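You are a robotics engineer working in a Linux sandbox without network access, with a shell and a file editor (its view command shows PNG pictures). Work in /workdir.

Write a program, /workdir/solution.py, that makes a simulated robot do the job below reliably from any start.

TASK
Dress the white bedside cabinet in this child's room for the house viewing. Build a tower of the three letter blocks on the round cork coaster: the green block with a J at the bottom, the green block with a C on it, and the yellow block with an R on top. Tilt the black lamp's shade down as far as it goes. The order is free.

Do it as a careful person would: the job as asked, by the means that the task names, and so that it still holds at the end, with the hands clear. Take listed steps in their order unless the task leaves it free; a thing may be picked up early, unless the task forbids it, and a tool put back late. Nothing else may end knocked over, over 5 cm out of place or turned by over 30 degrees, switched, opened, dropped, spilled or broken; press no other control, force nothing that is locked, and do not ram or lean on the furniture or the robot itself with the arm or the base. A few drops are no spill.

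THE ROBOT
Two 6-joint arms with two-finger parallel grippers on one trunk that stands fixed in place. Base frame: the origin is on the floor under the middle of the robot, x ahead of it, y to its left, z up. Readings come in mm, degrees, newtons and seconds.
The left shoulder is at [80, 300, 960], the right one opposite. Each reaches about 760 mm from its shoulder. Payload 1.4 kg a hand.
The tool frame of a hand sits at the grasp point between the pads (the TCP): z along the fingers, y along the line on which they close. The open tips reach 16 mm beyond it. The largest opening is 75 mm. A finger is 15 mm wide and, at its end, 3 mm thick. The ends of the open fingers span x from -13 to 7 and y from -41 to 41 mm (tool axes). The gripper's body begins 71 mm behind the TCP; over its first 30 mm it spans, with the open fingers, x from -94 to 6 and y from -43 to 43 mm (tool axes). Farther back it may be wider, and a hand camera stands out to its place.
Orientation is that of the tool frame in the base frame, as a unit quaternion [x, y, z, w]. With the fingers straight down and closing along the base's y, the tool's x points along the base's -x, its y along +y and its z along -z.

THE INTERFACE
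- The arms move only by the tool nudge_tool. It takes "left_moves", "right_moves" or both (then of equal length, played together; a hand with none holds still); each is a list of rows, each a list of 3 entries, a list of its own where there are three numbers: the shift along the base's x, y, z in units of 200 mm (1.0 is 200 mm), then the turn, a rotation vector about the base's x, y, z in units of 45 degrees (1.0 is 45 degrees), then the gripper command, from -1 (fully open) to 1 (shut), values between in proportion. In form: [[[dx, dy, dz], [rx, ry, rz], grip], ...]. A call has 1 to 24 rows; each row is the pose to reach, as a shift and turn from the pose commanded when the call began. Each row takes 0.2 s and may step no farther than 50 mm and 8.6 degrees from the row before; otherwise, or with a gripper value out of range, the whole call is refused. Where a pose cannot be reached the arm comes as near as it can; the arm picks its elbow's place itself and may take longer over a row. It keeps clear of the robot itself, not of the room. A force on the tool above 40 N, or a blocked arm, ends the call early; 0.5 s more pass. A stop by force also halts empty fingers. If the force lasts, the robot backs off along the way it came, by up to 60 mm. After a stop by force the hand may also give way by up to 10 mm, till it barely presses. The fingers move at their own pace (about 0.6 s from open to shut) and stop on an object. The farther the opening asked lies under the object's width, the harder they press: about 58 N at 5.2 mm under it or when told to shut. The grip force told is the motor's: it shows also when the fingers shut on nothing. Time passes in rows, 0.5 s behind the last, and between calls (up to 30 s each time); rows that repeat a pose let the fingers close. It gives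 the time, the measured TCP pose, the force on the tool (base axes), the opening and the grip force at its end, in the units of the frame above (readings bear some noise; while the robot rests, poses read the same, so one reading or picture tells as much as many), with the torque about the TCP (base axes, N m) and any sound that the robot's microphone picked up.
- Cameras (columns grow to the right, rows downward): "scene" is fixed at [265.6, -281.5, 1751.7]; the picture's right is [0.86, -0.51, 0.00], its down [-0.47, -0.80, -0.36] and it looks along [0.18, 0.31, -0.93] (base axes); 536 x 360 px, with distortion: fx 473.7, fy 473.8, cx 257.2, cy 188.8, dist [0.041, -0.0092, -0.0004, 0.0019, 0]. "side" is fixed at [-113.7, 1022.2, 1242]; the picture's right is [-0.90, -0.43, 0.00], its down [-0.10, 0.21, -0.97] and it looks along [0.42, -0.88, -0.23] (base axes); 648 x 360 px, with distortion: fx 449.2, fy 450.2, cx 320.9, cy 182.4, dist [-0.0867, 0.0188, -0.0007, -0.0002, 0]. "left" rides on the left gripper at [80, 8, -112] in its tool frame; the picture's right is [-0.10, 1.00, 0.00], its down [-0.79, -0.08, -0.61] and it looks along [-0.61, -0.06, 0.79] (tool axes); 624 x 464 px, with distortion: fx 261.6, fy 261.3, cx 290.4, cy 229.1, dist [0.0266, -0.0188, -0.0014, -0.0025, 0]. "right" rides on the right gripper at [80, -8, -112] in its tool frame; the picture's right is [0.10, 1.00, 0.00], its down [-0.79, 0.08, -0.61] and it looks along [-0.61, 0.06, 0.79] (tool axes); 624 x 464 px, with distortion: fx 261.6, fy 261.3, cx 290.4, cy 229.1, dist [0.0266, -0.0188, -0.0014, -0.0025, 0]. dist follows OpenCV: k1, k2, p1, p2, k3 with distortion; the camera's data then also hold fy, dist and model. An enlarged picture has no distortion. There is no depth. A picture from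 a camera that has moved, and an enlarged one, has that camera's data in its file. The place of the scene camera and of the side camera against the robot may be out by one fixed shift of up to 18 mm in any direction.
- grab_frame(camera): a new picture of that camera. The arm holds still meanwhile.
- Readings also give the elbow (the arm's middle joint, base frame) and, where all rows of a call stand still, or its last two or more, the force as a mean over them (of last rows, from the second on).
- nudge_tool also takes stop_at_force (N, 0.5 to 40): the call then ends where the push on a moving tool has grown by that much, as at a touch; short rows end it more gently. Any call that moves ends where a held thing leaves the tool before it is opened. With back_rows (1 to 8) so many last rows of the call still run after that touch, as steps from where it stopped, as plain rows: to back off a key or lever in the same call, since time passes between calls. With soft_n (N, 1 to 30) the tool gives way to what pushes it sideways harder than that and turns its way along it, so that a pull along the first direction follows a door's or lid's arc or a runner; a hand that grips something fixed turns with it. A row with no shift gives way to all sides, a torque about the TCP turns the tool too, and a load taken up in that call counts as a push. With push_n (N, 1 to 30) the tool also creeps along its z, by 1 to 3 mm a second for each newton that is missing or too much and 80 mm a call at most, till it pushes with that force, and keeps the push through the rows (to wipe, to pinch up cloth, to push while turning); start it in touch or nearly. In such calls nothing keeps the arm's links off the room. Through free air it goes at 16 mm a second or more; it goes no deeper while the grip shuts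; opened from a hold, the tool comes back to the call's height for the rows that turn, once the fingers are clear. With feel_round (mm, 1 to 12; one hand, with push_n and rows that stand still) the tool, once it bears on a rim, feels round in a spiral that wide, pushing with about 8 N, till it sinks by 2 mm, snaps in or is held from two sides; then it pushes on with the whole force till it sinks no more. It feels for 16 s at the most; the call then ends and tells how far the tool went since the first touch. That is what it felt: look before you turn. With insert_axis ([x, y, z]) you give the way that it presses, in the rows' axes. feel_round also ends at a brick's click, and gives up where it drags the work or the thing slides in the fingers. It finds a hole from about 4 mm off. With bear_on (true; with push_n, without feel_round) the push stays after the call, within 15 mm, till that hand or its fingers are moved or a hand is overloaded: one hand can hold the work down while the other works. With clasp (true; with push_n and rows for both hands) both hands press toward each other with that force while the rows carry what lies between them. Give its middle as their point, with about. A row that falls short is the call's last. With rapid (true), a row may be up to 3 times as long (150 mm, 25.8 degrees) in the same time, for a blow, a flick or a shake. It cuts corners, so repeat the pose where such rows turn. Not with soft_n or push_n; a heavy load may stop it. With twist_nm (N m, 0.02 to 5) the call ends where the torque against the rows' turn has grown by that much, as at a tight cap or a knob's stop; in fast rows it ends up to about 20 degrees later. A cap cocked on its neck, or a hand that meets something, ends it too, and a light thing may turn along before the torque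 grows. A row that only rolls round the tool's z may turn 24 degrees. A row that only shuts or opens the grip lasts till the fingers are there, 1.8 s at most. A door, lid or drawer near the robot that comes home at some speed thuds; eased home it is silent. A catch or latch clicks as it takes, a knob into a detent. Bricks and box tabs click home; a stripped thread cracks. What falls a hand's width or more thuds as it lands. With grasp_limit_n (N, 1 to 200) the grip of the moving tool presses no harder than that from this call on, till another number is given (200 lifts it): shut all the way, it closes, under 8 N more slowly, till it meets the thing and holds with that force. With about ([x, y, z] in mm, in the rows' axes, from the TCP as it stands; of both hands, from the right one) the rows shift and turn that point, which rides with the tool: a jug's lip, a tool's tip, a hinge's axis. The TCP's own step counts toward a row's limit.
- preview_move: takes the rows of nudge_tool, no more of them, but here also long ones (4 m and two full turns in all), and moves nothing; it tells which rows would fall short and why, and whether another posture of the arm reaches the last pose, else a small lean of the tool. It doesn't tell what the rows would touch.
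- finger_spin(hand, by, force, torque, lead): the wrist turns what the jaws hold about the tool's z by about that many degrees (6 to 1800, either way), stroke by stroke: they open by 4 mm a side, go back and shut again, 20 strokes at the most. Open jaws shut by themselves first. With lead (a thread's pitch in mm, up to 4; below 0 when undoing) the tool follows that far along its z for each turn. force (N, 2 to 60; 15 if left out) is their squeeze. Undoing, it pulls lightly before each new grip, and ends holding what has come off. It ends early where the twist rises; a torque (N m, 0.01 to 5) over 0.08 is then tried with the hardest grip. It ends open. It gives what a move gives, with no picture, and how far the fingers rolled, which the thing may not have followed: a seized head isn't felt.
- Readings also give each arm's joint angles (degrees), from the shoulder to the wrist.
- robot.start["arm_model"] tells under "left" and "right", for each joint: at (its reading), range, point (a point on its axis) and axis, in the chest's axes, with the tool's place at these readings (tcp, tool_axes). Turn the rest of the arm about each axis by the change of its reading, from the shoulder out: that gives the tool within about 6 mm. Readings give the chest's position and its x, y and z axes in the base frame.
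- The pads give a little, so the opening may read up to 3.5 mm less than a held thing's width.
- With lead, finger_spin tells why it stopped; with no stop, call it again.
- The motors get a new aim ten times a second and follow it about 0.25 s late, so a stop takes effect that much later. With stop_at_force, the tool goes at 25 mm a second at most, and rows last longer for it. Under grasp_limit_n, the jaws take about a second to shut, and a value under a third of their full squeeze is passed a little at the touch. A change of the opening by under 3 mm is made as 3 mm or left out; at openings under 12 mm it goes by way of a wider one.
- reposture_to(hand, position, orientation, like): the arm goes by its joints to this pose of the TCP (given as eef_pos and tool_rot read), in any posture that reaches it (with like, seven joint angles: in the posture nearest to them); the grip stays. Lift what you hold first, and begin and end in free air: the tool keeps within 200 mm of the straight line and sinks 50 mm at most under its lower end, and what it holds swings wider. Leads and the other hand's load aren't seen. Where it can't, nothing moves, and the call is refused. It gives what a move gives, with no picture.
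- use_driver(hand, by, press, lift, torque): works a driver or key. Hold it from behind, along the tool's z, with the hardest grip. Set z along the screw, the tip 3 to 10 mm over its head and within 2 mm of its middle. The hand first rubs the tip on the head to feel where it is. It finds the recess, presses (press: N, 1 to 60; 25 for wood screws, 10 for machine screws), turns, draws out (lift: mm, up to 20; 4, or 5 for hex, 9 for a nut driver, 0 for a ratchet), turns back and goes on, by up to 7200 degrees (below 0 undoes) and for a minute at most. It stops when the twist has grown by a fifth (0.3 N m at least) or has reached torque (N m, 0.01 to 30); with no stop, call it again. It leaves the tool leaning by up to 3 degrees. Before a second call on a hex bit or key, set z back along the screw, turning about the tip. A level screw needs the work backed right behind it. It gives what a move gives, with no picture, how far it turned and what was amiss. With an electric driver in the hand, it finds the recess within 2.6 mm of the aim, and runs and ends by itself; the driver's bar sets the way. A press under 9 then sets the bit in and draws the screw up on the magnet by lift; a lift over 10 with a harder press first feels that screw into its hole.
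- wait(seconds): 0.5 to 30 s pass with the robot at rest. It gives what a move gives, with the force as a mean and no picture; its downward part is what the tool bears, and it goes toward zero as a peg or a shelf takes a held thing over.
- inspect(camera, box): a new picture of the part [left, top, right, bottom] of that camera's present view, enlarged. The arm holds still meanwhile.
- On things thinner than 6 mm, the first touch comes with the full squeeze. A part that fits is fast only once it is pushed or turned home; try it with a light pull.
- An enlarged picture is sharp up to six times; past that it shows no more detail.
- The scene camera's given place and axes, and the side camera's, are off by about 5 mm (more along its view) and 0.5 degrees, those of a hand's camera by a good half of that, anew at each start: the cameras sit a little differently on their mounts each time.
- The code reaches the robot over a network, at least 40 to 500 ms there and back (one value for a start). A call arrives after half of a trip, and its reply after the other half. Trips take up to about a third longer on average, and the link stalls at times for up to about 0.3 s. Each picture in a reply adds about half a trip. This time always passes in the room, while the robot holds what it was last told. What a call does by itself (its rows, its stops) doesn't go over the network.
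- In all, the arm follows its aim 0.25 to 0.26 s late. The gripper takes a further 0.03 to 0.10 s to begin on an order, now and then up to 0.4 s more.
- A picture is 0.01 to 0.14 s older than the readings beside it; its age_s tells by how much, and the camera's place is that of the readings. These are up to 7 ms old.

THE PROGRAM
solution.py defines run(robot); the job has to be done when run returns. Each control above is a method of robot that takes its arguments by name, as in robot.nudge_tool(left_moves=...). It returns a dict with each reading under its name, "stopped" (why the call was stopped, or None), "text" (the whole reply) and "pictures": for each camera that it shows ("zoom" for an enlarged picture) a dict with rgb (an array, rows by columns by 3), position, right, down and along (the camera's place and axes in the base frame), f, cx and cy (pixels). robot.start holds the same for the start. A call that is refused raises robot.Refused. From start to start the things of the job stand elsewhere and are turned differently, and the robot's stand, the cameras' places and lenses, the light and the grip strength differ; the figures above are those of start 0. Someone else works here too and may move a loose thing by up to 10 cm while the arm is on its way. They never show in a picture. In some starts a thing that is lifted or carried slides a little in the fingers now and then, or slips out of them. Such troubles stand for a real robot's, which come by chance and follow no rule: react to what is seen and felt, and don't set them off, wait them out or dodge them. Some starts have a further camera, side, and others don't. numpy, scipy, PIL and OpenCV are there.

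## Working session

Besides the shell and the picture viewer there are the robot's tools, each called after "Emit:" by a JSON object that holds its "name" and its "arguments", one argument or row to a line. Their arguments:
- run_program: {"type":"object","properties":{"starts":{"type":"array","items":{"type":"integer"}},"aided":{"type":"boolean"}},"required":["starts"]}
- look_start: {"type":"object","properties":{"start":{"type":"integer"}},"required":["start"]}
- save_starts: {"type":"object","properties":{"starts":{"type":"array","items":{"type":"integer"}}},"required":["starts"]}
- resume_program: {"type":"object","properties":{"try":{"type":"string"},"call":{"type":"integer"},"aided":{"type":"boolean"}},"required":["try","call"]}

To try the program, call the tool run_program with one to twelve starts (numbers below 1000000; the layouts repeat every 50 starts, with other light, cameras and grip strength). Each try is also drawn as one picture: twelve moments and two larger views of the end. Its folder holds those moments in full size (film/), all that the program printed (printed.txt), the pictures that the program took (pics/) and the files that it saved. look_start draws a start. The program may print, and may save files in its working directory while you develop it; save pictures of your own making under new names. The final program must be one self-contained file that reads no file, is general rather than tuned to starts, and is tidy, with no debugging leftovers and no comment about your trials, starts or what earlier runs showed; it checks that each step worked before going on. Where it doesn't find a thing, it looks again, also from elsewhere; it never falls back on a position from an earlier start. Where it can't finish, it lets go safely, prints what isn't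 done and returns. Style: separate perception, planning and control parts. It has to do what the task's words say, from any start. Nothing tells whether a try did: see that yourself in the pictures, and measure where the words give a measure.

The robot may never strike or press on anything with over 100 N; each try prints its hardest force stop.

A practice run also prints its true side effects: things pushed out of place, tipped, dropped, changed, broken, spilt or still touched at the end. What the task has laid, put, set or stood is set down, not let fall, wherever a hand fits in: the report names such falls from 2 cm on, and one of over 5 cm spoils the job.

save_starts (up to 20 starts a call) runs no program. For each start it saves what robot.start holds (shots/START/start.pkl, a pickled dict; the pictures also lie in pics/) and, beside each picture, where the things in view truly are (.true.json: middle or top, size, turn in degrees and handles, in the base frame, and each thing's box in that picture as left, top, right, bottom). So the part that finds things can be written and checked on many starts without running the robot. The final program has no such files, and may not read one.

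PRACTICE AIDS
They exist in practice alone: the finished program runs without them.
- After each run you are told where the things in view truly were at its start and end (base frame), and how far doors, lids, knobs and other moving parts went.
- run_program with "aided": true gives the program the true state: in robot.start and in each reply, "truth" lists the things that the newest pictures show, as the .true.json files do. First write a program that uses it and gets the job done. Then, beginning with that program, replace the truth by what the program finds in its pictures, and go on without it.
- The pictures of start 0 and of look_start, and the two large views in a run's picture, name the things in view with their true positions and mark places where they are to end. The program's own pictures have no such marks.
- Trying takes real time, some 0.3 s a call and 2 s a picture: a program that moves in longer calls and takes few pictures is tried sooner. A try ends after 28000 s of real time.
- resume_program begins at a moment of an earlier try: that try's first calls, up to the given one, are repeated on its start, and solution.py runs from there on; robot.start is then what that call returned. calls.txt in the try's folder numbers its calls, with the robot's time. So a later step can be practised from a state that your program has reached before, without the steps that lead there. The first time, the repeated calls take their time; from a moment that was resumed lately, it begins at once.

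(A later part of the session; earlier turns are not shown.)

```bash
cd /workdir/dev; cat p1_head.py p2a_view.py p2b_find.py
```

```text
"""Builds the J-C-R block tower on the cork coaster and tilts the lamp's shade down.

Parts: models of the things, perception, planning, control, and the job itself.
Lengths are in mm and angles in degrees; places are in the robot's base frame.
"""
from dataclasses import dataclass, field, replace

import cv2
import numpy as np
from scipy.ndimage import gaussian_filter1d, map_coordinates
from scipy.optimize import least_squares
from scipy.sparse.csgraph import dijkstra
from scipy.spatial.transform import Rotation

UP = np.array([0.0, 0.0, 1.0])


def unit(v):
    return v / np.maximum(np.linalg.norm(v, axis=-1, keepdims=True), 1e-9)


def heading(azimuth):
    """The level unit vector at an azimuth."""
    a = np.radians(azimuth)
    return np.stack([np.cos(a), np.sin(a), np.zeros_like(a)], -1)


def azimuth_of(v):
    return np.degrees(np.arctan2(v[..., 1], v[..., 0]))


def wrap(angle, period=360.0):
    return (angle + period / 2) % period - period / 2


def turn(vector):
    """The rotation matrix of a rotation vector."""
    return Rotation.from_rotvec(vector, degrees=True).as_matrix()


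def turn_vector(matrix):
    return Rotation.from_matrix(matrix).as_rotvec(degrees=True)


def level_distance(a, b):
    return float(np.linalg.norm((a - b)[:2]))


# ======================================================================================
# Models of the things
# ======================================================================================

TOWER = ("J", "C", "R")
COLOUR = {"J": "green", "C": "green", "R": "yellow"}
BLOCK = 34.0
COASTER_RADIUS, COASTER_HEIGHT = 50.0, 6.0
USUAL_TOP = 720.0  # where the search begins; the top's height is then measured
ALLOWED_OFFSET = {"J": 12.0, "C": 6.5, "R": 6.5}  # from the middle of what a block stands on


@dataclass
class Cube:
    """A block: its middle, and its axes as the columns of a matrix."""
    centre: np.ndarray
    axes: np.ndarray

    @classmethod
    def upright(cls, centre, yaw):
        return cls(np.asarray(centre, float), turn(UP * yaw))

    def squared_to(self, axes):
        """The same cube, its axes renamed so that they lie nearest to the given ones."""
        options = self.axes @ Rotation.create_group("O").as_matrix()
        return Cube(self.centre, options[np.argmax(np.einsum("nij,ij->n", options, axes))])

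    def relative_to(self, origin, axes):
        return Cube((self.centre - origin) @ axes, axes.T @ self.axes)

    def placed_at(self, origin, axes):
        return Cube(origin + axes @ self.centre, axes @ self.axes)

    def turned(self, vector):
        return Cube(self.centre, turn(vector) @ self.axes)

    def angle_to(self, other):
        return float(np.linalg.norm(turn_vector(self.squared_to(other.axes).axes @ other.axes.T)))

    @property
    def yaw(self):
        return float(azimuth_of(self.squared_to(np.eye(3)).axes[:, 0]))

    @property
    def lean(self):
        return float(np.degrees(np.arccos(min(1.0, np.abs(self.axes[2]).max()))))

    def corners(self):
        signs = np.array([[x, y, z] for x in (-1, 1) for y in (-1, 1) for z in (-1, 1)])
        return self.centre + signs @ self.axes.T * BLOCK / 2

    def distance(self, points):
        over = np.abs((points - self.centre) @ self.axes) - BLOCK / 2
        return np.linalg.norm(np.maximum(over, 0), axis=-1) + np.minimum(over.max(-1), 0)


def round_distance(radial, axial):
    """Distance to a round body from how far a point lies beyond its side and its ends."""
    outside = np.hypot(np.maximum(radial, 0), np.maximum(axial, 0))
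    return outside + np.minimum(np.maximum(radial, axial), 0)


@dataclass
class Lamp:
    """The lamp: the middle of its foot, where the shade points, and the shade's elevation."""
    foot: np.ndarray
    azimuth: float
    elevation: float

    FOOT_RADIUS, FOOT_HEIGHT = 74.0, 22.0
    HINGE = (45.4, 297.0)  # ahead of the foot's middle, and above it
    STEM = ((-32, 20), (-32, 130), (-24, 195), (-2, 250), (45, 297))
    STEM_RADIUS = 12.0
    AXIS_OVER_HINGE = 21.5
    PROFILE = np.array([(-28, 22), (22, 22), (29, 31), (44, 41.5), (72, 49), (100, 54), (119, 57.5)])
    SWITCH_END = -48.0
    LOWEST = -58.0  # the shade's elevation at its lower stop

    @property
    def hinge(self):
        return self.foot + self.HINGE[0] * heading(self.azimuth) + self.HINGE[1] * UP

    def shade_axes(self):
        """Rows: along the shade towards its mouth, sideways, and up from its axis."""
        ahead, e = heading(self.azimuth), np.radians(self.elevation)
        along = np.cos(e) * ahead + np.sin(e) * UP
        side = np.cross(UP, ahead)
        return np.array([along, side, np.cross(along, side)])

    def on_shade(self, local):
        """Points given in the shade's axes, from its axis above the hinge."""
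        return self.hinge + (np.asarray(local) + UP * self.AXIS_OVER_HINGE) @ self.shade_axes()

    def shade_distance(self, points):
        local = (points - self.on_shade(np.zeros(3))) @ self.shade_axes().T
        along, radius = local[..., 0], np.hypot(local[..., 1], local[..., 2])
        return round_distance(radius - np.interp(along, *self.PROFILE.T),
                              np.maximum(along - self.PROFILE[-1, 0], self.SWITCH_END - along))

    def stand_distance(self, points):
        d = points - self.foot
        foot = round_distance(np.hypot(d[..., 0], d[..., 1]) - self.FOOT_RADIUS,
                              d[..., 2] - self.FOOT_HEIGHT)
        ahead, height = np.array(self.STEM, float).T
        off_stem = d - np.interp(d[..., 2], height, ahead)[..., None] * heading(self.azimuth)
        stem = round_distance(np.hypot(off_stem[..., 0], off_stem[..., 1]) - self.STEM_RADIUS,
                              d[..., 2] - height[-1])
        return np.minimum(foot, stem)


@dataclass
class World:
    """What is known of the things, in the frame of the scene camera."""
    top: float = USUAL_TOP
    coaster: np.ndarray = None  # the middle of its upper face
    lamp: Lamp = None
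    blocks: dict = field(default_factory=dict)
    outline: np.ndarray = None  # round the part of the top on which things were seen to stand

    def missing(self):
        names = [name for name in ("coaster", "lamp") if getattr(self, name) is None]
        return names + [f"block {letter}" for letter in TOWER if letter not in self.blocks]

    def with_block(self, letter, cube):
        return replace(self, blocks={**self.blocks, letter: cube})

    def without(self, *letters):
        return replace(self, blocks={k: c for k, c in self.blocks.items() if k not in letters})

    def as_cube(self, name):
        """The pose of a block, given by its letter, or of the "coaster"."""
        return Cube.upright(self.coaster, 0.0) if name == "coaster" else self.blocks[name]

    def extent(self, name):
        """Points all round a block or the coaster."""
        if name == "coaster":
            return self.coaster + COASTER_RADIUS * heading(np.arange(0.0, 360.0, 30.0))
        return self.blocks[name].corners()

    def seat(self, letter):
        """Where a block's middle belongs."""
        level = TOWER.index(letter)
        if level:
            return self.blocks[TOWER[level - 1]].centre + BLOCK * UP
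        return self.coaster + BLOCK / 2 * UP

    def built(self, doubt=0.0):
        """How many blocks, from the bottom up, stand as they should, give or take a doubt (mm)."""
        for count, letter in enumerate(TOWER):
            cube = self.blocks.get(letter)
            if (cube is None or self.coaster is None or cube.lean > 1
                    or np.linalg.norm(cube.centre - self.seat(letter)) > ALLOWED_OFFSET[letter] + doubt):
                return count
        return len(TOWER)

    def covered(self, letter):
        above = self.blocks[letter].centre + BLOCK * UP
        return any(np.linalg.norm(c.centre - above) < 0.7 * BLOCK for c in self.blocks.values())

    def resting_height(self, centre):
        """The nearest height at which a block's middle can rest at this place."""
        lowest = self.top + BLOCK / 2
        if self.coaster is not None and level_distance(centre, self.coaster) < COASTER_RADIUS:
            lowest += COASTER_HEIGHT
        return lowest + BLOCK * np.clip(np.rint((centre[2] - lowest) / BLOCK), 0, 2)

    def note_outline(self):
        rim = heading(np.arange(0.0, 360.0, 30.0))
        points = [c.centre + BLOCK / 2 * rim for c in self.blocks.values()]
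        points += [self.coaster + COASTER_RADIUS * rim, self.lamp.foot + Lamp.FOOT_RADIUS * rim]
        self.outline = cv2.convexHull(np.vstack(points)[:, :2].astype(np.float32))[:, 0]

    def depth_on_top(self, points):
        """How far inside the outline each point lies."""
        return np.array([cv2.pointPolygonTest(self.outline, tuple(p[:2]), True) for p in points])

# ======================================================================================
# Perception
# ======================================================================================

class View:
    """A picture together with the camera that took it."""

    def __init__(self, picture):
        self.rgb = np.asarray(picture["rgb"], np.float32)
        self.size = np.array(self.rgb.shape[1::-1])
        self.position = np.array(picture["position"], float)
        self.axes = Rotation.from_matrix(
            np.array([picture["right"], picture["down"], picture["along"]], float).T).as_matrix()
        self.focal = np.array([picture["f"], picture.get("fy", picture["f"])], float)
        self.centre = np.array([picture["cx"], picture["cy"]], float)
        self.dist = np.array(picture.get("dist", np.zeros(5)), float)

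    def project(self, points):
        local = (points - self.position) @ self.axes
        depth = np.maximum(local[..., 2], 1.0)
        x, y = np.clip(local[..., 0] / depth, -2, 2), np.clip(local[..., 1] / depth, -2, 2)
        k1, k2, p1, p2, k3 = self.dist
        r2 = np.minimum(x * x + y * y, 2.5)
        gain = 1 + r2 * (k1 + r2 * (k2 + r2 * k3))
        bent = np.stack([x * gain + 2 * p1 * x * y + p2 * (r2 + 2 * x * x),
                         y * gain + 2 * p2 * x * y + p1 * (r2 + 2 * y * y)], -1)
        return self.centre + self.focal * bent

    def ray(self, pixel):
        """The line of sight through a pixel, scaled to unit depth."""
        bent = ((np.asarray(pixel, float) - self.centre) / self.focal).reshape(1, 1, 2)
        return self.axes @ np.append(cv2.undistortPoints(bent, np.eye(3), self.dist).ravel(), 1.0)

    def at_height(self, pixel, height):
        ray = self.ray(pixel)
        return self.position + ray * (height - self.position[2]) / min(ray[2], -1e-3)

    def scale(self, point):
        """Pixels per mm at a point."""
        return self.focal[0] / max((point - self.position) @ self.axes[:, 2], 1.0)

    def shows(self, points):
        pixels = self.project(points)
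        return np.all((pixels > 1) & (pixels < self.size - 2), -1)

    def sample(self, image, points):
        pixels = self.project(points)
        return map_coordinates(image, [pixels[..., 1], pixels[..., 0]], order=1, mode="nearest")

    def ink(self, colour, blur):
        """How strongly each pixel shows a colour, whatever the light: about 1 on the paint.
        Bare wood and a block's pale ground show neither green nor yellow."""
        r, g, b = np.moveaxis(cv2.GaussianBlur(self.rgb, (0, 0), max(blur, 0.3)), -1, 0)
        if colour == "green":
            return (g - r) / (g + r + 30) / 0.2
        if colour == "yellow":
            return np.maximum((np.minimum(r, 1.9 * g - 0.9 * r) - b) / (g + b + 30) / 0.4, 0.1)
        if colour == "cork":
            return (r - b) / (r + b + 30) / 0.25
        return -np.log(np.maximum(r, np.maximum(g, b)) + 12)


def peak(curves, steps):
    """Where each curve (a row) is highest, between the steps, and how high it is there."""
    best = np.clip(curves.argmax(1), 1, len(steps) - 2)
    rows = np.arange(len(curves))
    before, at, after = (curves[rows, best + k] for k in (-1, 0, 1))
    bend = np.maximum(2 * at - before - after, 1e-9)
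    return steps[best] + np.clip((after - before) / (2 * bend), -1, 1) * (steps[1] - steps[0]), at


def edge_residual(view, points, outward, tangent):
    """A function that tells how far (mm) model points are seen from these edge points."""
    pixels = view.project(points)
    along = unit(view.project(points + tangent) - pixels)
    across = np.stack([-along[:, 1], along[:, 0]], -1)
    across *= np.sign(np.sum((view.project(points + outward) - pixels) * across, -1))[:, None]
    across /= view.scale(points.mean(0))
    return lambda model: np.sum((view.project(model) - pixels) * across, -1)


def robust_fit(misses, scale, pull, count):
    """The numbers (so many) that make the misses small, where those far over the scale count
    for little, against a pull towards what is expected. Gives them and the misses left."""
    def residual(x):
        miss = misses(x) / scale
        return np.append(scale * np.sign(miss) * np.sqrt(np.log1p(miss ** 2)), pull(x))

    x = least_squares(residual, np.zeros(count), method="lm", max_nfev=12 * (count + 1)).x
    return x, misses(x)


def hidden_by(view, cubes):
    """A function that tells which points these blocks hide from the camera."""
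    def hidden(points):
        sight = unit(view.position - points)[:, None] * np.arange(1.5, 150.0, 3.0)[:, None]
        behind = [(cube.distance(points[:, None] + sight) < 0.5).any(1) for cube in cubes]
        return np.any(behind + [np.zeros(len(points), bool)], axis=0)
    return hidden


# ---- Blocks: every face bears a painted frame, and the frames give the block's pose.

FRAME_MIDDLE, FRAME_WIDTH = 13.55, 1.9


def frame_samples(count):
    """Points along the frames in the block's axes, with their faces' normals, the ways
    out from the faces' middles and the ways along the frames."""
    ways = np.vstack([np.eye(3), -np.eye(3)])
    rows = [(n * BLOCK / 2 + out * FRAME_MIDDLE + np.cross(n, out) * t, n, out, np.cross(n, out))
            for n in ways for out in ways if n @ out == 0 for t in np.linspace(-10.5, 10.5, count)]
    return np.array(rows).swapaxes(0, 1)


def visible_frames(view, cube, samples, hidden):
    """The samples that face the camera: their points in the block's axes, how squarely they
    are seen, and the samples in the base's axes."""
    placed = samples @ cube.axes.T
    placed[0] += cube.centre
    facing = np.sum(unit(view.position - placed[0]) * placed[1], -1)
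    seen = facing > 0.15
    seen[seen] = ~hidden(placed[0][seen])
    return samples[0][seen], facing[seen], placed[:, seen]


def search_cube(view, colour, guesses, radius, hidden):
    """Slides each guess by up to radius (mm) across the picture, to where its frames match.
    Gives the few best that differ from each other."""
    shrink = min(1.0, 0.9 / view.scale(guesses[0].centre))
    ink = cv2.resize(np.sqrt(np.maximum(view.ink(colour, 0.45 / shrink) + 0.2, 0)), None, fx=shrink, fy=shrink)
< truncated lines 356-366 >
...rd) + 0.5) * shrink - 0.5)
            x, y = np.clip(pixels + pad - reach, 0, np.array(windows.shape[1::-1]) - 1).T
            values.append(windows[y.astype(int), x.astype(int)])
        contrast = np.clip(values[0] - np.maximum(values[1], values[2]), 0, 0.25)
        score = np.tensordot(facing / np.sqrt(facing.sum()), contrast, 1).astype(np.float32)
        rows, columns = np.nonzero(score == cv2.dilate(score, np.ones((7, 7), np.uint8)))
        for k in np.argsort(-score[rows, columns])[:2]:
            ray = view.ray(view.project(cube.centre) + (np.array([columns[k], rows[k]]) - reach) / shrink)
            slid = Cube(view.position + ray * view.focal[0] / view.scale(cube.centre), cube.axes)
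            matches.append((score[rows[k], columns[k]], slid))
    best = []
    for _, cube in sorted(matches, key=lambda match: -match[0])[:40]:
        if not any(np.linalg.norm(np.cross(cube.centre - other.centre, view.axes[:, 2])) < 3
                   and cube.angle_to(other) < 9 for other in best):
            best.append(cube)
    return best[:5]


def refine_cube(view, ink, cube, sway, hidden):
    """Fits the frames to the picture, for a cube whose tilt is known to about sway (degrees).
    Gives the cube and the share of its frames that fit."""
    pixel = 1 / view.scale(cube.centre)
    samples, guessed, share = frame_samples(9), cube.axes, 0.0
    for span in (3.2, 2.6, 2.0, 1.4, 1.0):
        local, facing, (points, _, outward, tangent) = visible_frames(view, cube, samples, hidden)
        steps = np.linspace(-span, span, 31)

        def ink_at(offset):
            return view.sample(ink, points[:, None] + (steps + offset)[:, None] * outward[:, None])

        half, rim = FRAME_WIDTH / 2, max(0.45, 0.8 * pixel)
        rise = np.maximum(ink_at(rim - half) - ink_at(-rim - half), 0)
        fall = np.maximum(ink_at(half - rim) - ink_at(half + rim), 0)
        offset, contrast = peak(np.sqrt(rise * fall), steps)
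        good = (contrast > 0.1) & view.shows(points)
        if good.sum() < 14:
            return cube, 0.0
        miss = edge_residual(view, (points + offset[:, None] * outward)[good], outward[good], tangent[good])
        tilted = turn_vector(cube.axes @ guessed.T)[:2]
        x, left = robust_fit(lambda x: miss(cube.centre + x[:3] + local[good] @ (turn(x[3:]) @ cube.axes).T),
                             0.15 * span, lambda x: 0.3 / sway * (tilted + x[3:5]), 6)
        cube = Cube(cube.centre + x[:3], turn(x[3:]) @ cube.axes)
        fits = np.minimum(contrast[good] / 0.2, 1) / (1 + (left / max(0.3, 0.6 * pixel)) ** 4)
        share = fits @ facing[good] / max(facing.sum(), 20.0)
    return cube, share


def find_cube(view, colour, guesses, radius, sway, others):
    """The block of a colour within about radius (mm) of the guesses, among other blocks, or None.
    It is expected to lean as the first guess does, to about sway (degrees)."""
    hidden, first = hidden_by(view, others), guesses[0]
    sight = first.centre - view.position
    count = int(0.8 * radius / np.linalg.norm(sight) / 0.06)
    guesses = [Cube(cube.centre + 0.06 * k * sight, cube.axes)
               for k in sorted(range(-count, count + 1), key=abs) for cube in guesses]
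    ink = view.ink(colour, max(0.2 * view.scale(first.centre), 0.6))
    best, found = 0.55, None
    for match in search_cube(view, colour, guesses, radius, hidden):
        cube, share = refine_cube(view, ink, match, sway, hidden)
        share -= 0.004 * np.linalg.norm(turn_vector(cube.squared_to(first.axes).axes @ first.axes.T)[:2])
        if share > best:
            best, found = share, cube
    return found


LETTER_STROKES = {  # width and the points along the stroke, from the face's middle
    "J": [(4.2, [(2, 7.5), (2, -4.5), (1, -6.5)]), (1.2, [(-2, 9.1), (6, 9.1)]),
          (1.5, [(1.5, -7), (-0.5, -8.8), (-3, -9.1), (-5.3, -8.4), (-5.4, -5.6)])],
    "C": [(3.4, [(-4.4, 4.6), (-5.6, 2), (-5.6, -2), (-4.4, -4.6)]),
          (1.3, [(-4, 6), (-1.5, 7.3), (2, 7.6), (5.7, 6.4), (5.7, 4)]),
          (1.3, [(-4, -6), (-1.5, -7.3), (2, -7.4), (5.7, -6.2), (5.7, -3.6)])]}


def read_letter(view, cube):
    """The letter that a green block shows on one of its faces, or None."""
    steps = np.arange(-11, 11.1, 0.25)
    best, found = 0.6, None
    for normal, across in zip(*(np.vstack([w, -w]) for w in (cube.axes.T, np.roll(cube.axes.T, 1, 0)))):
        middle = cube.centre + normal * BLOCK / 2
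        if unit(view.position - middle) @ normal < 0.2:
            continue
        points = middle + steps[None, :, None] * across - steps[:, None, None] * np.cross(normal, across)
        face = cv2.GaussianBlur(view.sample(view.ink("green", 0.5), points), (0, 0), 2.5)
        for letter, strokes in LETTER_STROKES.items():
            drawn = np.zeros(face.shape, np.float32)
            for width, stroke in strokes:
                pixels = np.rint((np.array(stroke) * (1, -1) + 11) * 4).astype(np.int32)
                cv2.polylines(drawn, [pixels], False, 1.0, int(width * 4))
            drawn = cv2.GaussianBlur(drawn, (0, 0), 2.5)
            match = max(np.corrcoef(np.rot90(face, k).ravel(), drawn.ravel())[0, 1] for k in range(4))
            if match > best:
                best, found = match, letter
    return found


# ---- Maps of the space before the robot, seen from above, in which things are searched.

CELL = 4.0
MAP_X, MAP_Y = np.arange(220.0, 860.0, CELL), np.arange(-440.0, 440.0, CELL)


def map_points(height):
    return np.stack(np.broadcast_arrays(MAP_X[:, None], MAP_Y[None, :], height), -1)


def from_above(view, image, height):
    """An image laid on the level plane at a height; 0 where the picture does not reach."""
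    points = map_points(height)
    return view.sample(image, points) * view.shows(points)


def map_peaks(score, height, least, count):
    """The places of a map's highest peaks, the highest first."""
    top = (score == cv2.dilate(score, np.ones((9, 9), np.uint8))) & (score > least)
    return list(map_points(height)[top][np.argsort(-score[top])[:count]])


def disc(radius):
    """A filter for maps that takes the mean over a disc."""
    steps = np.arange(-int(radius / CELL), int(radius / CELL) + 1) * CELL
    inside = np.hypot(steps[:, None], steps) <= radius
    return (inside / inside.sum()).astype(np.float32)


def block_spots(view, height):
    """Places at a height where the picture has a small patch of the blocks' colours."""
    r, g, b = np.moveaxis(cv2.GaussianBlur(view.rgb, (0, 0), 0.7), -1, 0)
    paint = np.minimum(g - b, 2.3 * g - b - 1.3 * r) / (g + 40)
    paint = from_above(view, np.clip(paint, 0, 0.4), height)
    score = cv2.filter2D(paint, -1, disc(18)) - cv2.filter2D(paint, -1, disc(60))
    return map_peaks(score, height, 0.04, 6)


# ---- The coaster: a cork disc on the pale top.

RIM_ROUNDING = 2.0


def coaster_spots(view, height):
    """Places at a height where the picture has a patch of cork's colour and the coaster's size."""
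    r, g, b = np.moveaxis(cv2.GaussianBlur(view.rgb, (0, 0), 1.2), -1, 0)
    hue = (g - b) / np.maximum(r - b, 1)
    cork = (view.ink("cork", 1.2) > 0.55) & (hue > 0.35) & (hue < 0.8)
    cork = from_above(view, cork.astype(np.float32), height)
    inner, outer = (cv2.filter2D(cork, -1, disc(COASTER_RADIUS + d)) for d in (-2, 20))
    return map_peaks(3 * inner - 4 * outer, height, 0.2, 3)


def fit_coaster(view, centre, hidden):
    """Fits the coaster's outline. Gives the middle of its top and the share of it that fits."""
    pixel = 1 / view.scale(centre)
    ink = np.minimum(view.ink("cork", max(0.4 / pixel, 0.8)), 0.9)
    dark = view.ink("black", 1.0)
    outward = heading(np.arange(0.0, 360.0, 4.0))
    tangent, share = np.cross(UP, outward), 0.0
    for span in (28.0, 16.0, 8.0, 4.0, 3.0):
        across = unit(np.cross(tangent, view.position - centre - COASTER_RADIUS * outward))
        rim = ((COASTER_RADIUS - RIM_ROUNDING) * outward + RIM_ROUNDING * across
               - np.where(across[:, 2:] > 0, RIM_ROUNDING, COASTER_HEIGHT - RIM_ROUNDING) * UP)
        steps, reach = np.linspace(-span, span, 57), max(1.2, 0.08 * span, 1.5 * pixel)
        line = (centre + rim)[:, None] + steps[:, None] * outward[:, None]
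        inside, outside = line - reach * outward[:, None], line + reach * outward[:, None]
        on_top = view.sample(dark, outside + outward[:, None]) < view.sample(dark, inside) + 0.35
        fall = (view.sample(ink, inside) - view.sample(ink, outside)) * (on_top & view.shows(outside))
        offset, contrast = peak(gaussian_filter1d(fall, 1.0, axis=1), steps)
        good = (contrast > 0.25) & ~hidden(centre + rim)
        if good.sum() < 20:
            return centre, 0.0
        miss = edge_residual(view, (centre + rim + offset[:, None] * outward)[good],
                             outward[good], tangent[good])
        depth = unit(centre - view.position)
        x, left = robust_fit(lambda x: miss(centre + x + rim[good]), 0.12 * span,
                             lambda x: 0.01 * span * x @ depth, 3)
        centre, share = centre + x, np.sum(np.abs(left) < max(0.8, pixel)) / len(rim)
    return centre, share


def find_coaster(view, guess, cubes):
    centre, share = fit_coaster(view, guess, hidden_by(view, cubes))
    return centre if share > 0.3 else None


# ---- The lamp: the dark outlines of its foot and its shade.

FOOT_OUT = heading(np.arange(0.0, 360.0, 10.0))  # the ways out of the foot, all round it


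def shade_outline(lamp, eye):
    """The edge of the shade's dark outside as seen from a place, in the shade's axes:
    points, the ways out of the shade there, and the ways along the edge."""
    eye = lamp.shade_axes() @ (eye - lamp.on_shade(np.zeros(3)))
    off_axis, towards = np.hypot(eye[1], eye[2]), np.arctan2(eye[2], eye[1])
    ahead, rows = np.array([1.0, 0.0, 0.0]), []

    def radial(angle):
        return np.array([0.0, np.cos(towards + angle), np.sin(towards + angle)])

    def grazing(along):
        before, radius, after = np.interp([along - 1, along, along + 1], *Lamp.PROFILE.T)
        slope = (after - before) / 2
        return radius, slope, np.arccos(np.clip((radius + slope * (eye[0] - along)) / off_axis, -1, 1))

    for along in (-20, -12, -4, 4, 12, 33, 39, 50, 58, 66, 76, 84, 92, 103, 109, 115):
        radius, slope, angle = grazing(along)
        for way in (radial(angle), radial(-angle)) if 0 < angle < np.pi else ():
            rows.append((along * ahead + radius * way, way, ahead + slope * way))
    (back, back_radius), (mouth, mouth_radius) = Lamp.PROFILE[[0, -1]]
    for angle in np.linspace(-0.85, 0.85, 19) * grazing(mouth - 2)[2]:
        rows.append((mouth * ahead + mouth_radius * radial(angle), ahead, radial(angle + np.pi / 2)))
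    for angle in np.array([-0.9, -0.7, -0.5, 0.5, 0.7, 0.9]) + np.pi * (eye[0] < back):
        rows.append((back * ahead + back_radius * radial(angle), -ahead, radial(angle + np.pi / 2)))
    return np.array(rows).swapaxes(0, 1)


def lamp_outline(lamp, eye):
    """A function that puts the outline's points on a lamp of about this pose, and the
    ways out of the lamp and along the outline at those points."""
    on_shade, shade_out, shade_along = shade_outline(lamp, eye)
    facing = (FOOT_OUT @ (eye - lamp.foot) > Lamp.FOOT_RADIUS)[:, None]
    on_foot = Lamp.FOOT_RADIUS * FOOT_OUT + np.where(facing, 4.0, 12.0) * UP
    axes = lamp.shade_axes()
    return (lambda other: np.vstack([other.on_shade(on_shade), other.foot + on_foot]),
            np.vstack([shade_out @ axes, FOOT_OUT]),
            np.vstack([shade_along @ axes, np.cross(UP, FOOT_OUT)]))


def darkness(view, blur):
    """0 on what is as pale as the cabinet or the wall, 1 on what is as dark as the lamp."""
    dark = view.ink("black", blur)
    return np.clip((dark - np.percentile(dark, 35) - 0.15) / 0.75, 0, 1)


def search_lamp(view, top):
    """The poses of the lamp whose outlines best match the picture, the best first."""
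    places, pad = map_points(top)[::2, ::2], 40
    middle, dark = places.mean((0, 1)), darkness(view, 1.2) + 1
    layers = np.array([np.pad(from_above(view, dark, top + z)[::2, ::2], pad)
                       for z in range(0, 420, 10)], np.float32)
    windows = np.lib.stride_tricks.sliding_window_view(layers, places.shape[:2], axis=(1, 2))

    def looked_up(points):
        x, y, z = np.rint((points - middle) / (2 * CELL, 2 * CELL, 10)).astype(int).T
        return windows[z, x + pad, y + pad]

    def contrast(points, outward):
        deep, inside, outside = (looked_up(points + d * outward) for d in (-20, -8, 10))
        return (((inside - 1) * (2.2 - outside) + 0.4 * (deep - 1) - 0.7) * (outside > 0)).mean(0)

    foot, found = contrast(middle + 10 * UP + Lamp.FOOT_RADIUS * FOOT_OUT, FOOT_OUT), []
    for azimuth in np.arange(0.0, 360.0, 10.0):
        for elevation in (5.0, -25.0, -55.0):
            lamp = Lamp(middle, azimuth, elevation)
            points, outward, _ = shade_outline(lamp, view.position)
            score = 0.5 * foot + contrast(lamp.on_shade(points), outward @ lamp.shade_axes())
            found.append((score.max(), replace(lamp, foot=places.reshape(-1, 3)[score.argmax()])))
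    return [lamp for _, lamp in sorted(found, key=lambda pair: -pair[0])[:6]]


def fit_lamp(view, lamp, shade_only=False):
    """Fits the lamp's outline, or only the shade's elevation on a lamp that stands where it did.
    Gives the lamp and the share of the shade's outline that fits."""
    pixel = 1 / view.scale(lamp.hinge)
    dark, share = darkness(view, max(0.6 / pixel, 0.6)), 0.0
    free = np.array([0.0, 0.0, 0.0, 1.0]) if shade_only else np.ones(4)
    for span in (24.0, 16.0, 10.0, 6.0, 4.0, 4.0):
        place, outward, tangent = lamp_outline(lamp, view.position)
        points, steps, reach = place(lamp), np.linspace(-span, span, 41), max(2.0, 1.2 * pixel)
        on_shade = np.arange(len(points)) < len(points) - len(FOOT_OUT)
        across = unit(np.cross(unit(points - view.position), tangent))
        outward = across * np.sign(np.sum(across * outward, -1))[:, None]
        line = points[:, None] + steps[:, None] * outward[:, None]
        fall = (view.sample(dark, line - reach * outward[:, None])
                - view.sample(dark, line + reach * outward[:, None])) * view.shows(line)
        offset, contrast = peak(gaussian_filter1d(fall, 1.5, axis=1), steps)
        good = contrast > 0.25
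        if np.sum(good & on_shade) < 12:
            return lamp, 0.0
        miss = edge_residual(view, (points + offset[:, None] * outward)[good], outward[good], tangent[good])

        def moved(x):
            return Lamp(lamp.foot + (x[0], x[1], 0), lamp.azimuth + x[2], lamp.elevation + x[3])

        x, left = robust_fit(lambda x: miss(place(moved(free * x))[good]), 0.2 * span, lambda x: 0.03 * x, 4)
        fits = np.abs(left) < max(4.0, 1.5 * pixel)
        lamp, share = moved(free * x), np.sum(fits & on_shade[good]) / on_shade.sum()
    return lamp, share
```

```bash
cd /workdir/dev; cat p2c_eyes.py p3_plan.py
```

```text
# ---- Looking: pictures taken and turned into the places of things.

def any_yaw(centre):
    return [Cube.upright(centre, yaw) for yaw in np.arange(0.0, 90.0, 6.0)]


def at_rest(world, cube, view):
    """A sighted block put at the height at which it must rest, and upright unless it leans."""
    rise = world.resting_height(cube.centre) - cube.centre[2]
    sight = unit(cube.centre - view.position)
    centre = cube.centre + rise * (UP + sight[2] * sight * (1, 1, 0))
    return Cube.upright(centre, cube.yaw) if cube.lean < 6 else Cube(centre + 2 * UP, cube.axes)


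class Eyes:
    """Looks with the fixed cameras and with the camera of the working hand."""

    def __init__(self, robot, hand):
        self.robot, self.hand = robot, hand
        self.lenses = {name: View(picture) for name, picture in robot.start["pictures"].items()}
        self.top_measured = False

    def lens(self, camera):
        """A camera as it stands now, to tell what it would show."""
        lens = self.lenses[camera]
        return self.hand.put_camera(lens) if camera == self.hand.side else lens

    def _view(self, camera, picture):
        view = View(picture)
        return self.hand.take_in_picture(view) if camera == self.hand.side else view

    def sway(self, camera):
        """By how many degrees a camera may be turned from how it is thought to stand."""
        return 5.0 if camera == self.hand.side else 1.0

    def in_sight(self, world):
        """The names of the blocks and the coaster before the hand's camera, the nearest first."""
        lens = self.lens(self.hand.side)
        names = list(world.blocks) + ["coaster"] * (world.coaster is not None)
        return sorted((name for name in names if lens.shows(world.as_cube(name).centre)),
                      key=lambda name: -lens.scale(world.as_cube(name).centre))

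    def look(self, camera):
        return self._view(camera, self.robot.grab_frame(camera=camera)["pictures"][camera])

    def zoom(self, camera, points, margin):
        """An enlarged picture of points with a margin (mm) round them."""
        lens, points = self.lens(camera), np.atleast_2d(points)
        pixels = lens.project(points)
        half = np.ptp(pixels, axis=0) / 2 + margin * lens.scale(points.mean(0))
        half = np.clip(half, lens.size / 12, lens.size / 2)
        middle = np.clip((pixels.max(0) + pixels.min(0)) / 2, half, lens.size - half)
        box = np.rint(np.append(middle - half, middle + half)).astype(int).tolist()
        return self._view(camera, self.robot.inspect(camera=camera, box=box)["pictures"]["zoom"])

    def search(self, camera, world, before):
        """Adds to a world what this camera shows of the things that are missing in it.
        They are sought first where they were in the world before, then all over."""
        view, heights = self.look(camera), []
        if world.coaster is None:
            spots = [] if before.coaster is None else [before.coaster]
            for spot in spots + coaster_spots(view, world.top + COASTER_HEIGHT):
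                zoom = self.zoom(camera, spot, COASTER_RADIUS + 30)
                world.coaster = find_coaster(zoom, spot, before.blocks.values())
                if world.coaster is not None:
                    heights.append(world.coaster[2] - COASTER_HEIGHT)
                    break
        found = self.search_blocks(camera, view, world, before)
        heights += [cube.centre[2] - BLOCK / 2 for cube in found.values()]
        if heights and not self.top_measured:
            world.top, self.top_measured = float(np.median(heights)), True
        if world.coaster is not None:
            world.coaster = view.at_height(view.project(world.coaster), world.top + COASTER_HEIGHT)
        world.blocks.update({letter: at_rest(world, cube, view) for letter, cube in found.items()})
        if world.lamp is None:
            lamp, share = max((fit_lamp(view, lamp) for lamp in search_lamp(view, world.top)),
                              key=lambda fit: fit[1])
            world.lamp = self.lamp(camera, lamp) if share > 0.4 else None

    def search_blocks(self, camera, view, world, before):
        """The missing blocks that a camera shows, by their letters."""
        blocks, unread = dict(world.blocks), []
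        for letter in TOWER[::-1]:
            cube = before.blocks.get(letter)
            if letter in blocks or cube is None or not view.shows(cube.centre):
                continue
            if camera == self.hand.side or not replace(before, blocks={**blocks, letter: cube}).covered(letter):
                zoom = self.zoom(camera, cube.centre, 45)
                seen = find_cube(zoom, COLOUR[letter], [cube], 14, self.sway(camera), blocks.values())
                if seen is not None and (letter == "R" or read_letter(zoom, seen) in (letter, None)):
                    blocks[letter] = seen
        beneath = [cube.centre - k * BLOCK * UP for cube in blocks.values() for k in (1, 2)]
        for spot in [p for p in beneath if p[2] > world.top] + block_spots(view, world.top + 25):
            known, sight = list(blocks.values()) + unread, unit(spot - view.position)
            if len(known) >= len(TOWER):
                break
            if any(np.linalg.norm(np.cross(cube.centre - spot, sight)) < 24 for cube in known):
                continue
            zoom = self.zoom(camera, spot, 45)
            for colour in ("green", "yellow"):
                guesses = [cube for level in range(3) for cube in any_yaw(
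                    view.at_height(view.project(spot), world.top + (level + 0.6) * BLOCK))]
                cube = find_cube(zoom, colour, guesses, 28, self.sway(camera), known)
                if cube is not None and all(c.distance(cube.centre) > 8 for c in known):
                    letter = read_letter(zoom, cube) if colour == "green" else "R"
                    if letter is None:
                        unread.append(cube)
                    else:
                        blocks.setdefault(letter, cube)
                    break
        left = [letter for letter in "JC" if letter not in blocks]
        if len(left) == len(unread) == 1:
            blocks[left[0]] = unread[0]
        return {letter: cube for letter, cube in blocks.items() if letter not in world.blocks}

    def lamp(self, camera, guess, shade_only=False):
        """The lamp near a guess, or None."""
        outline = lamp_outline(guess, self.lens(camera).position)[0](guess)
        lamp, share = fit_lamp(self.zoom(camera, outline, 25), guess, shade_only)
        return lamp if share > 0.5 else None

    def block(self, camera, world, letter, radius):
        """A known block as a camera shows it now, within a radius of its place; or None."""
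        known = world.blocks[letter]
        zoom = self.zoom(camera, known.corners(), radius)
        guesses = [known.turned(UP * yaw) for yaw in (0.0, -5.0, 5.0)]
        others = world.without(letter).blocks.values()
        seen = find_cube(zoom, COLOUR[letter], guesses, radius, self.sway(camera), others)
        if seen is None or (letter != "R" and read_letter(zoom, seen) not in (letter, None)):
            return None
        return seen.squared_to(known.axes)

    def load(self, world, letter, held, below=None):
        """In one picture of the hand's camera: the held block in the tool's axes, and the thing
        below it (a letter or "coaster") as a cube. Each is None if it is not seen."""
        points = held.placed_at(*self.hand.place).corners()
        if below is not None:
            points = np.vstack([points, world.extent(below)])
        zoom = self.zoom(self.hand.side, points, 14)
        cube, pinch = held.placed_at(*self.hand.place), self.hand.place[1][:, 1]
        guesses = [cube] + [cube.turned(axis * angle) for axis in (pinch, -pinch, UP, -UP)
                            for angle in (10.0, 20.0, 30.0, 42.0)]
        seen = find_cube(zoom, COLOUR[letter], guesses, 14, 5.0, [])
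        if seen is None:
            return None, None
        support = None if below is None else self.support(zoom, world, below, [seen])
        return seen.squared_to(cube.axes).relative_to(*self.hand.place), support

    def thing(self, world, name):
        """The coaster or a block as the hand's camera shows it at its place, as a cube; or None."""
        return self.support(self.zoom(self.hand.side, world.extent(name), 20), world, name, [])

    @staticmethod
    def support(view, world, name, above):
        """The coaster or a block of the tower under other blocks, as a cube; or None."""
        others = above + list(world.without(name).blocks.values())
        if name == "coaster":
            centre = find_coaster(view, world.coaster, others)
            return None if centre is None else Cube.upright(centre, 0.0)
        seen = find_cube(view, COLOUR[name], [world.blocks[name]], 14, 5.0, others)
        return None if seen is None else seen.squared_to(world.blocks[name].axes)

    def measure_tower(self, world, height):
        """Measures in one picture how each of the lowest blocks stands on what is under it.
        Tells whether they were all seen."""
        if height == 0:
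            return True
        names = ("coaster",) + TOWER[:height]
        zoom = self.zoom(self.hand.side, np.vstack([world.extent(name) for name in names]), 14)
        seen = [self.support(zoom, world, name, []) for name in names]
        if any(cube is None for cube in seen):
            return False
        for letter, lower, upper in zip(TOWER, seen, seen[1:]):
            offset = upper.centre - lower.centre - BLOCK * (0.5 if letter == TOWER[0] else 1.0) * UP
            sight = unit(upper.centre - zoom.position)
            offset = offset - sight * offset[2] / min(sight[2], -0.3)
            world.blocks[letter] = at_rest(world, Cube(world.seat(letter) + offset, upper.axes), zoom)
        return True


# ======================================================================================
# Planning
# ======================================================================================
# A pose of the hand is [x, y, z, azimuth, tilt]. The fingers always close along a level
# line; they point straight down at tilt 0 and level along the azimuth at tilt 90.

FULL_OPENING = 75.0
LAMP_MARGIN, BLOCK_MARGIN, TOP_MARGIN = 16.0, 6.0, 3.0
TRAVEL_MARGIN = 12.0  # kept on top of the others while the hand travels
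REACH_MARGIN = 7.0  # a nearly straight arm cannot be steered finely
WALL_ROOM = 25.0  # the hand goes no farther than this behind the things


def tool_axes(pose):
    """The tool's axes, as columns, at one pose or at many."""
    ahead, tilt = heading(pose[..., 3]), np.radians(pose[..., 4])[..., None]
    x = -np.cos(tilt) * ahead - np.sin(tilt) * UP
    z = np.sin(tilt) * ahead - np.cos(tilt) * UP
    return np.stack([x, np.cross(z, x), z], -1)


def shifted(pose, shift):
    return pose + np.append(shift, (0.0, 0.0))


def hand_balls(opening):
    """The gripper and its camera as balls: rows of x, y, z (tool axes) and radius."""
    balls = [(87, 9, -121, 14), (58, 9, -125, 8), (34, 9, -125, 8), (10, 9, -125, 8),
             (-78, 0, -104, 17)]
    balls += [(-44, 0, z, 31) for z in (-110, -135, -160, -180)]
    balls += [(x, y, -81, 15) for x in (-80, -55, -30, -6) for y in (-31, 0, 31)]
    for z, back, thick, count in ((14, -8, 4, 2), (2, -17, 6, 3), (-12, -31, 9, 3),
                                  (-26, -48, 14, 4), (-42, -76, 20, 4), (-60, -92, 24, 5)):
        for x in np.linspace(back + thick / 2, 7 - thick / 2, count):
            balls += [(x, side * (opening + thick) / 2, z, thick / 2) for side in (-1, 1)]
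    return np.array(balls, float)


class Arm:
    """Closed-form kinematics of one arm, measured off the robot's own arm model.

    The joints are truly some degrees from where they are read, and the fixed camera that
    places the things is shifted. Sightings by the hand's camera calibrate both."""

    JOINTS = [0, 1, 3, 4, 5, 6]
    DOUBT = np.array([0.8, 1.2, 2.5, 3.5, 2.5, 4.0, 16.0, 16.0, 16.0])  # of the offsets and the shift

    def __init__(self, start, side):
        model, chest = start["arm_model"][side], np.array(start["chest position"])
        point = np.array(model["point"])[self.JOINTS] + chest
        axis = np.array(model["axis"])[self.JOINTS]
        tcp, axes = np.array(model["tcp"]) + chest, np.array(model["tool_axes"]).T
        wrist = point[4] + axis[4] * ((point[5] - point[4]) @ axis[4])
        self.pillar = np.append(point[0, :2], point[1, 2])
        self.shoulder_out = level_distance(point[1], point[0])
        self.upper, self.fore, self.link = np.linalg.norm(
            [point[2] - point[1], point[3] - point[2], wrist - point[3]], axis=1)
        self.wrist_in_tool = (wrist - tcp) @ axes
        angles, _, parts = self.solve(tcp, axes)
        own_axes = np.array([UP] + [parts["normal"]] * 3 + [parts["motor"], axes[:, 2]])
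        sign = np.sign(np.sum(axis * own_axes, axis=1))[:, None]
        room = np.array(model["range"])[self.JOINTS] - np.array(model["at"])[self.JOINTS, None]
        self.limits = np.sort(angles[:, None] + sign * room, axis=1)
        self.offsets, self.shift, self.sightings = np.zeros(6), np.zeros(3), []

    def solve(self, tcp, axes):
        """Joint angles, the reach to spare (mm) and the places of the arm's parts."""
        x, z = axes[..., 0], axes[..., 2]
        wrist = tcp + axes @ self.wrist_in_tool
        pan = azimuth_of(wrist - self.pillar)
        out, normal = heading(pan), heading(pan + 90)
        sideways = np.sum(z * normal, -1)
        link = unit(z - sideways[..., None] * normal)
        motor = np.cross(link, normal)
        knuckle = wrist - self.link * link
        shoulder = self.pillar + self.shoulder_out * out
        span = np.linalg.norm(knuckle - shoulder, axis=-1)

        def pitch(v):
            return np.degrees(np.arctan2(np.sum(v * out, -1), v[..., 2]))

        cosine = (self.upper ** 2 + span ** 2 - self.fore ** 2) / (2 * self.upper * span)
        upper = pitch(knuckle - shoulder) - np.degrees(np.arccos(np.clip(cosine, -1, 1)))
        lean = np.radians(upper)[..., None]
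        elbow = shoulder + self.upper * (np.sin(lean) * out + np.cos(lean) * UP)
        fore = pitch(knuckle - elbow)
        roll = np.arctan2(np.sum(np.cross(x, motor) * z, -1), -np.sum(x * motor, -1))
        angles = np.stack([pan, upper, wrap(fore - upper), wrap(pitch(link) - fore),
                           np.degrees(np.arcsin(np.clip(sideways, -1, 1))), np.degrees(roll)], -1)
        parts = dict(normal=normal, motor=motor, link=link, wrist=wrist, knuckle=knuckle,
                     elbow=elbow)
        return angles, self.upper + self.fore - span, parts

    def forward(self, angles):
        """The TCP and the tool's axes at joint angles, for one set of them or for many."""
        out, normal = heading(angles[..., 0]), heading(angles[..., 0] + 90)
        pitch = np.radians(np.cumsum(angles[..., 1:4], -1))[..., None]
        links = np.sin(pitch) * out[..., None, :] + np.cos(pitch) * UP
        wrist = self.pillar + self.shoulder_out * out + [self.upper, self.fore, self.link] @ links
        yaw, roll = np.radians(angles[..., 4:5]), np.radians(angles[..., 5:6])
        z = np.cos(yaw) * links[..., 2, :] + np.sin(yaw) * normal
        motor = np.cross(links[..., 2, :], normal)
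        x = -np.cos(roll) * motor - np.sin(roll) * np.cross(z, motor)
        axes = np.stack([x, np.cross(z, x), z], -1)
        return wrist - axes @ self.wrist_in_tool, axes

    def true_place(self, tcp, axes):
        """Where the tool is when it reads so."""
        tcp, axes = self.forward(self.solve(tcp, axes)[0] + self.offsets)
        return tcp + self.shift, axes

    def read_place(self, tcp, axes):
        """What the tool reads when it is there."""
        return self.forward(self.solve(tcp - self.shift, axes)[0] - self.offsets)

    def calibrate(self, reading, seen, known, weights):
        """Takes in that, at a reading, a cube seen at one place truly has another.
        The weights tell how well its x, y, z and its turn about each are known."""
        local = seen.squared_to(known.axes).relative_to(*self.true_place(*reading))
        self.sightings.append((self.solve(*reading)[0], local, known, np.array(weights, float)))
        self.fit_sightings()

    def forget_sighting(self):
        self.sightings.pop()
        self.fit_sightings()

    def fit_sightings(self):
        """Fits the joints' offsets and the shift; the newest sighting counts the most by far."""
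        def residual(x):
            rows = [x / self.DOUBT]
            for index, (angles, local, known, weights) in enumerate(self.sightings[-12:][::-1]):
                tcp, axes = self.forward(angles + x[:6])
                miss = np.append(tcp + x[6:] + axes @ local.centre - known.centre,
                                 turn_vector(axes @ local.axes @ known.axes.T))
                rows.append(weights * miss / np.repeat((3.5, 1.0) if index else (0.2, 0.35), 3))
            return np.concatenate(rows)

        x = least_squares(residual, np.append(self.offsets, self.shift)).x
        self.offsets, self.shift = x[:6], x[6:]

    def posture(self, poses, opening):
        """For many poses: the room left in reach and joints, and arm and hand as balls."""
        tcp, axes = poses[:, :3], tool_axes(poses)
        angles, spare, p = self.solve(tcp - self.shift, axes)
        read = angles - self.offsets
        to_limit = np.minimum(read - self.limits[:, 0], self.limits[:, 1] - read).min(-1)
        bend = np.radians(np.maximum(read[:, 2], 0))
        read_spare = self.upper + self.fore - np.abs(self.upper + self.fore * np.exp(1j * bend))
        room = np.minimum(np.minimum(spare, read_spare) - REACH_MARGIN, 2.0 * (to_limit - 5.0))
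        forearm = p["elbow"] - p["knuckle"]
        forearm = forearm + 50 * np.cross(p["normal"], unit(forearm))
        links = [p["wrist"] + 55 * p["motor"], p["wrist"] + 74 * p["motor"],
                 p["wrist"] + 70 * p["motor"] - 16 * p["link"], p["wrist"] - 45 * p["link"]]
        links += [p["knuckle"] + share * forearm for share in (0, 0.2, 0.4, 0.6, 0.8)]
        hand = hand_balls(opening)
        centres = np.concatenate([tcp[:, None] + np.einsum("nij,kj->nki", axes, hand[:, :3]),
                                  np.stack(links, 1) + self.shift], 1)
        return room, centres, np.append(hand[:, 3], np.full(len(links), 38.0))


def clearance(world, points, radii, with_shade=True):
    """The least gap beyond the margins between balls (the last axis) and the known things.
    The gap over the top counts double: its height is well known, and the fingers work near it."""
    height, gaps = points[..., 2] - world.top, []
    if world.coaster is not None:
        from_coaster = np.linalg.norm((points - world.coaster)[..., :2], axis=-1)
        height = height - COASTER_HEIGHT * (from_coaster < COASTER_RADIUS + 8)
    if world.outline is not None:
        gaps.append(world.outline[:, 0].max() + WALL_ROOM - points[..., 0])
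    if world.lamp is not None:
        gaps.append(world.lamp.stand_distance(points) - LAMP_MARGIN)
        if with_shade:
            gaps.append(world.lamp.shade_distance(points) - LAMP_MARGIN)
    gaps += [cube.distance(points) - BLOCK_MARGIN for cube in world.blocks.values()]
    gaps.append(2 * (height - TOP_MARGIN) - radii)
    return (np.min(gaps, axis=0) - radii).min(-1)


def slack(arm, world, poses, opening, held=None, with_shade=True):
    """How far each pose is from being out of reach or too near to something; below 0 it is."""
    poses = np.atleast_2d(poses)
    room, centres, radii = arm.posture(poses, opening)
    room = np.minimum(room, clearance(world, centres, radii, with_shade))
    if held is not None:
        corners = poses[:, None, :3] + np.einsum("nij,kj->nki", tool_axes(poses), held.corners())
        edges = (corners[:, :, None] + corners[:, None]).reshape(len(poses), -1, 3) / 2
        room = np.minimum(room, clearance(world, edges, 2.0))
    return room


def pose_distance(a, b):
    return np.linalg.norm((a - b) * (1, 1, 1, 2, 2), axis=-1)


def plan_path(arm, world, start, goal, opening, held=None):
    """Poses to go through in straight lines, the goal last; None where there is no way.
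    A held block stays over the cabinet's top."""
    ends = np.array([start, goal])
    at_ends = np.minimum(slack(arm, world, ends, opening, held), 0) - 1.0

    def free(poses):
        ramp = at_ends + 0.2 * pose_distance(poses[:, None], ends)
        return slack(arm, world, poses, opening, held) >= ramp.min(1).clip(max=TRAVEL_MARGIN)

    random = np.random.default_rng(0)
    for count, width in ((0, 0), (120, 1.0), (300, 2.2)):
        vias = start + random.random((count, 1)) * (goal - start) + shifted(np.zeros(5), 30 * UP)
        vias = vias + width * random.normal(size=(count, 5)) * (40, 40, 30, 20, 10)
        vias = vias[vias[:, 2] > ends[:, 2].min()]
        if held is not None:
            vias = vias[world.depth_on_top(vias) > 0]
        vias = np.vstack([shifted(ends, rise * UP) for rise in (20, 40, 60, 90, 120)] + [vias])
        nodes = np.vstack([ends, vias[free(vias)]])
        cost = pose_distance(nodes[:, None], nodes) + 25
        checked = np.zeros(cost.shape, bool)
        for _ in range(400):
            length, following = dijkstra(cost, indices=1, return_predecessors=True)
            if not np.isfinite(length[0]):
                break
            route = [0]
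            while route[-1] != 1:
                route.append(following[route[-1]])
            for a, b in zip(route, route[1:]):
                line = np.linspace(nodes[a], nodes[b], int(cost[a, b] / 7))
                if not (checked[a, b] or free(line).all()):
                    cost[a, b] = cost[b, a] = 0
                    break
                checked[a, b] = True
            else:
                return nodes[route[1:]]
    return None
```

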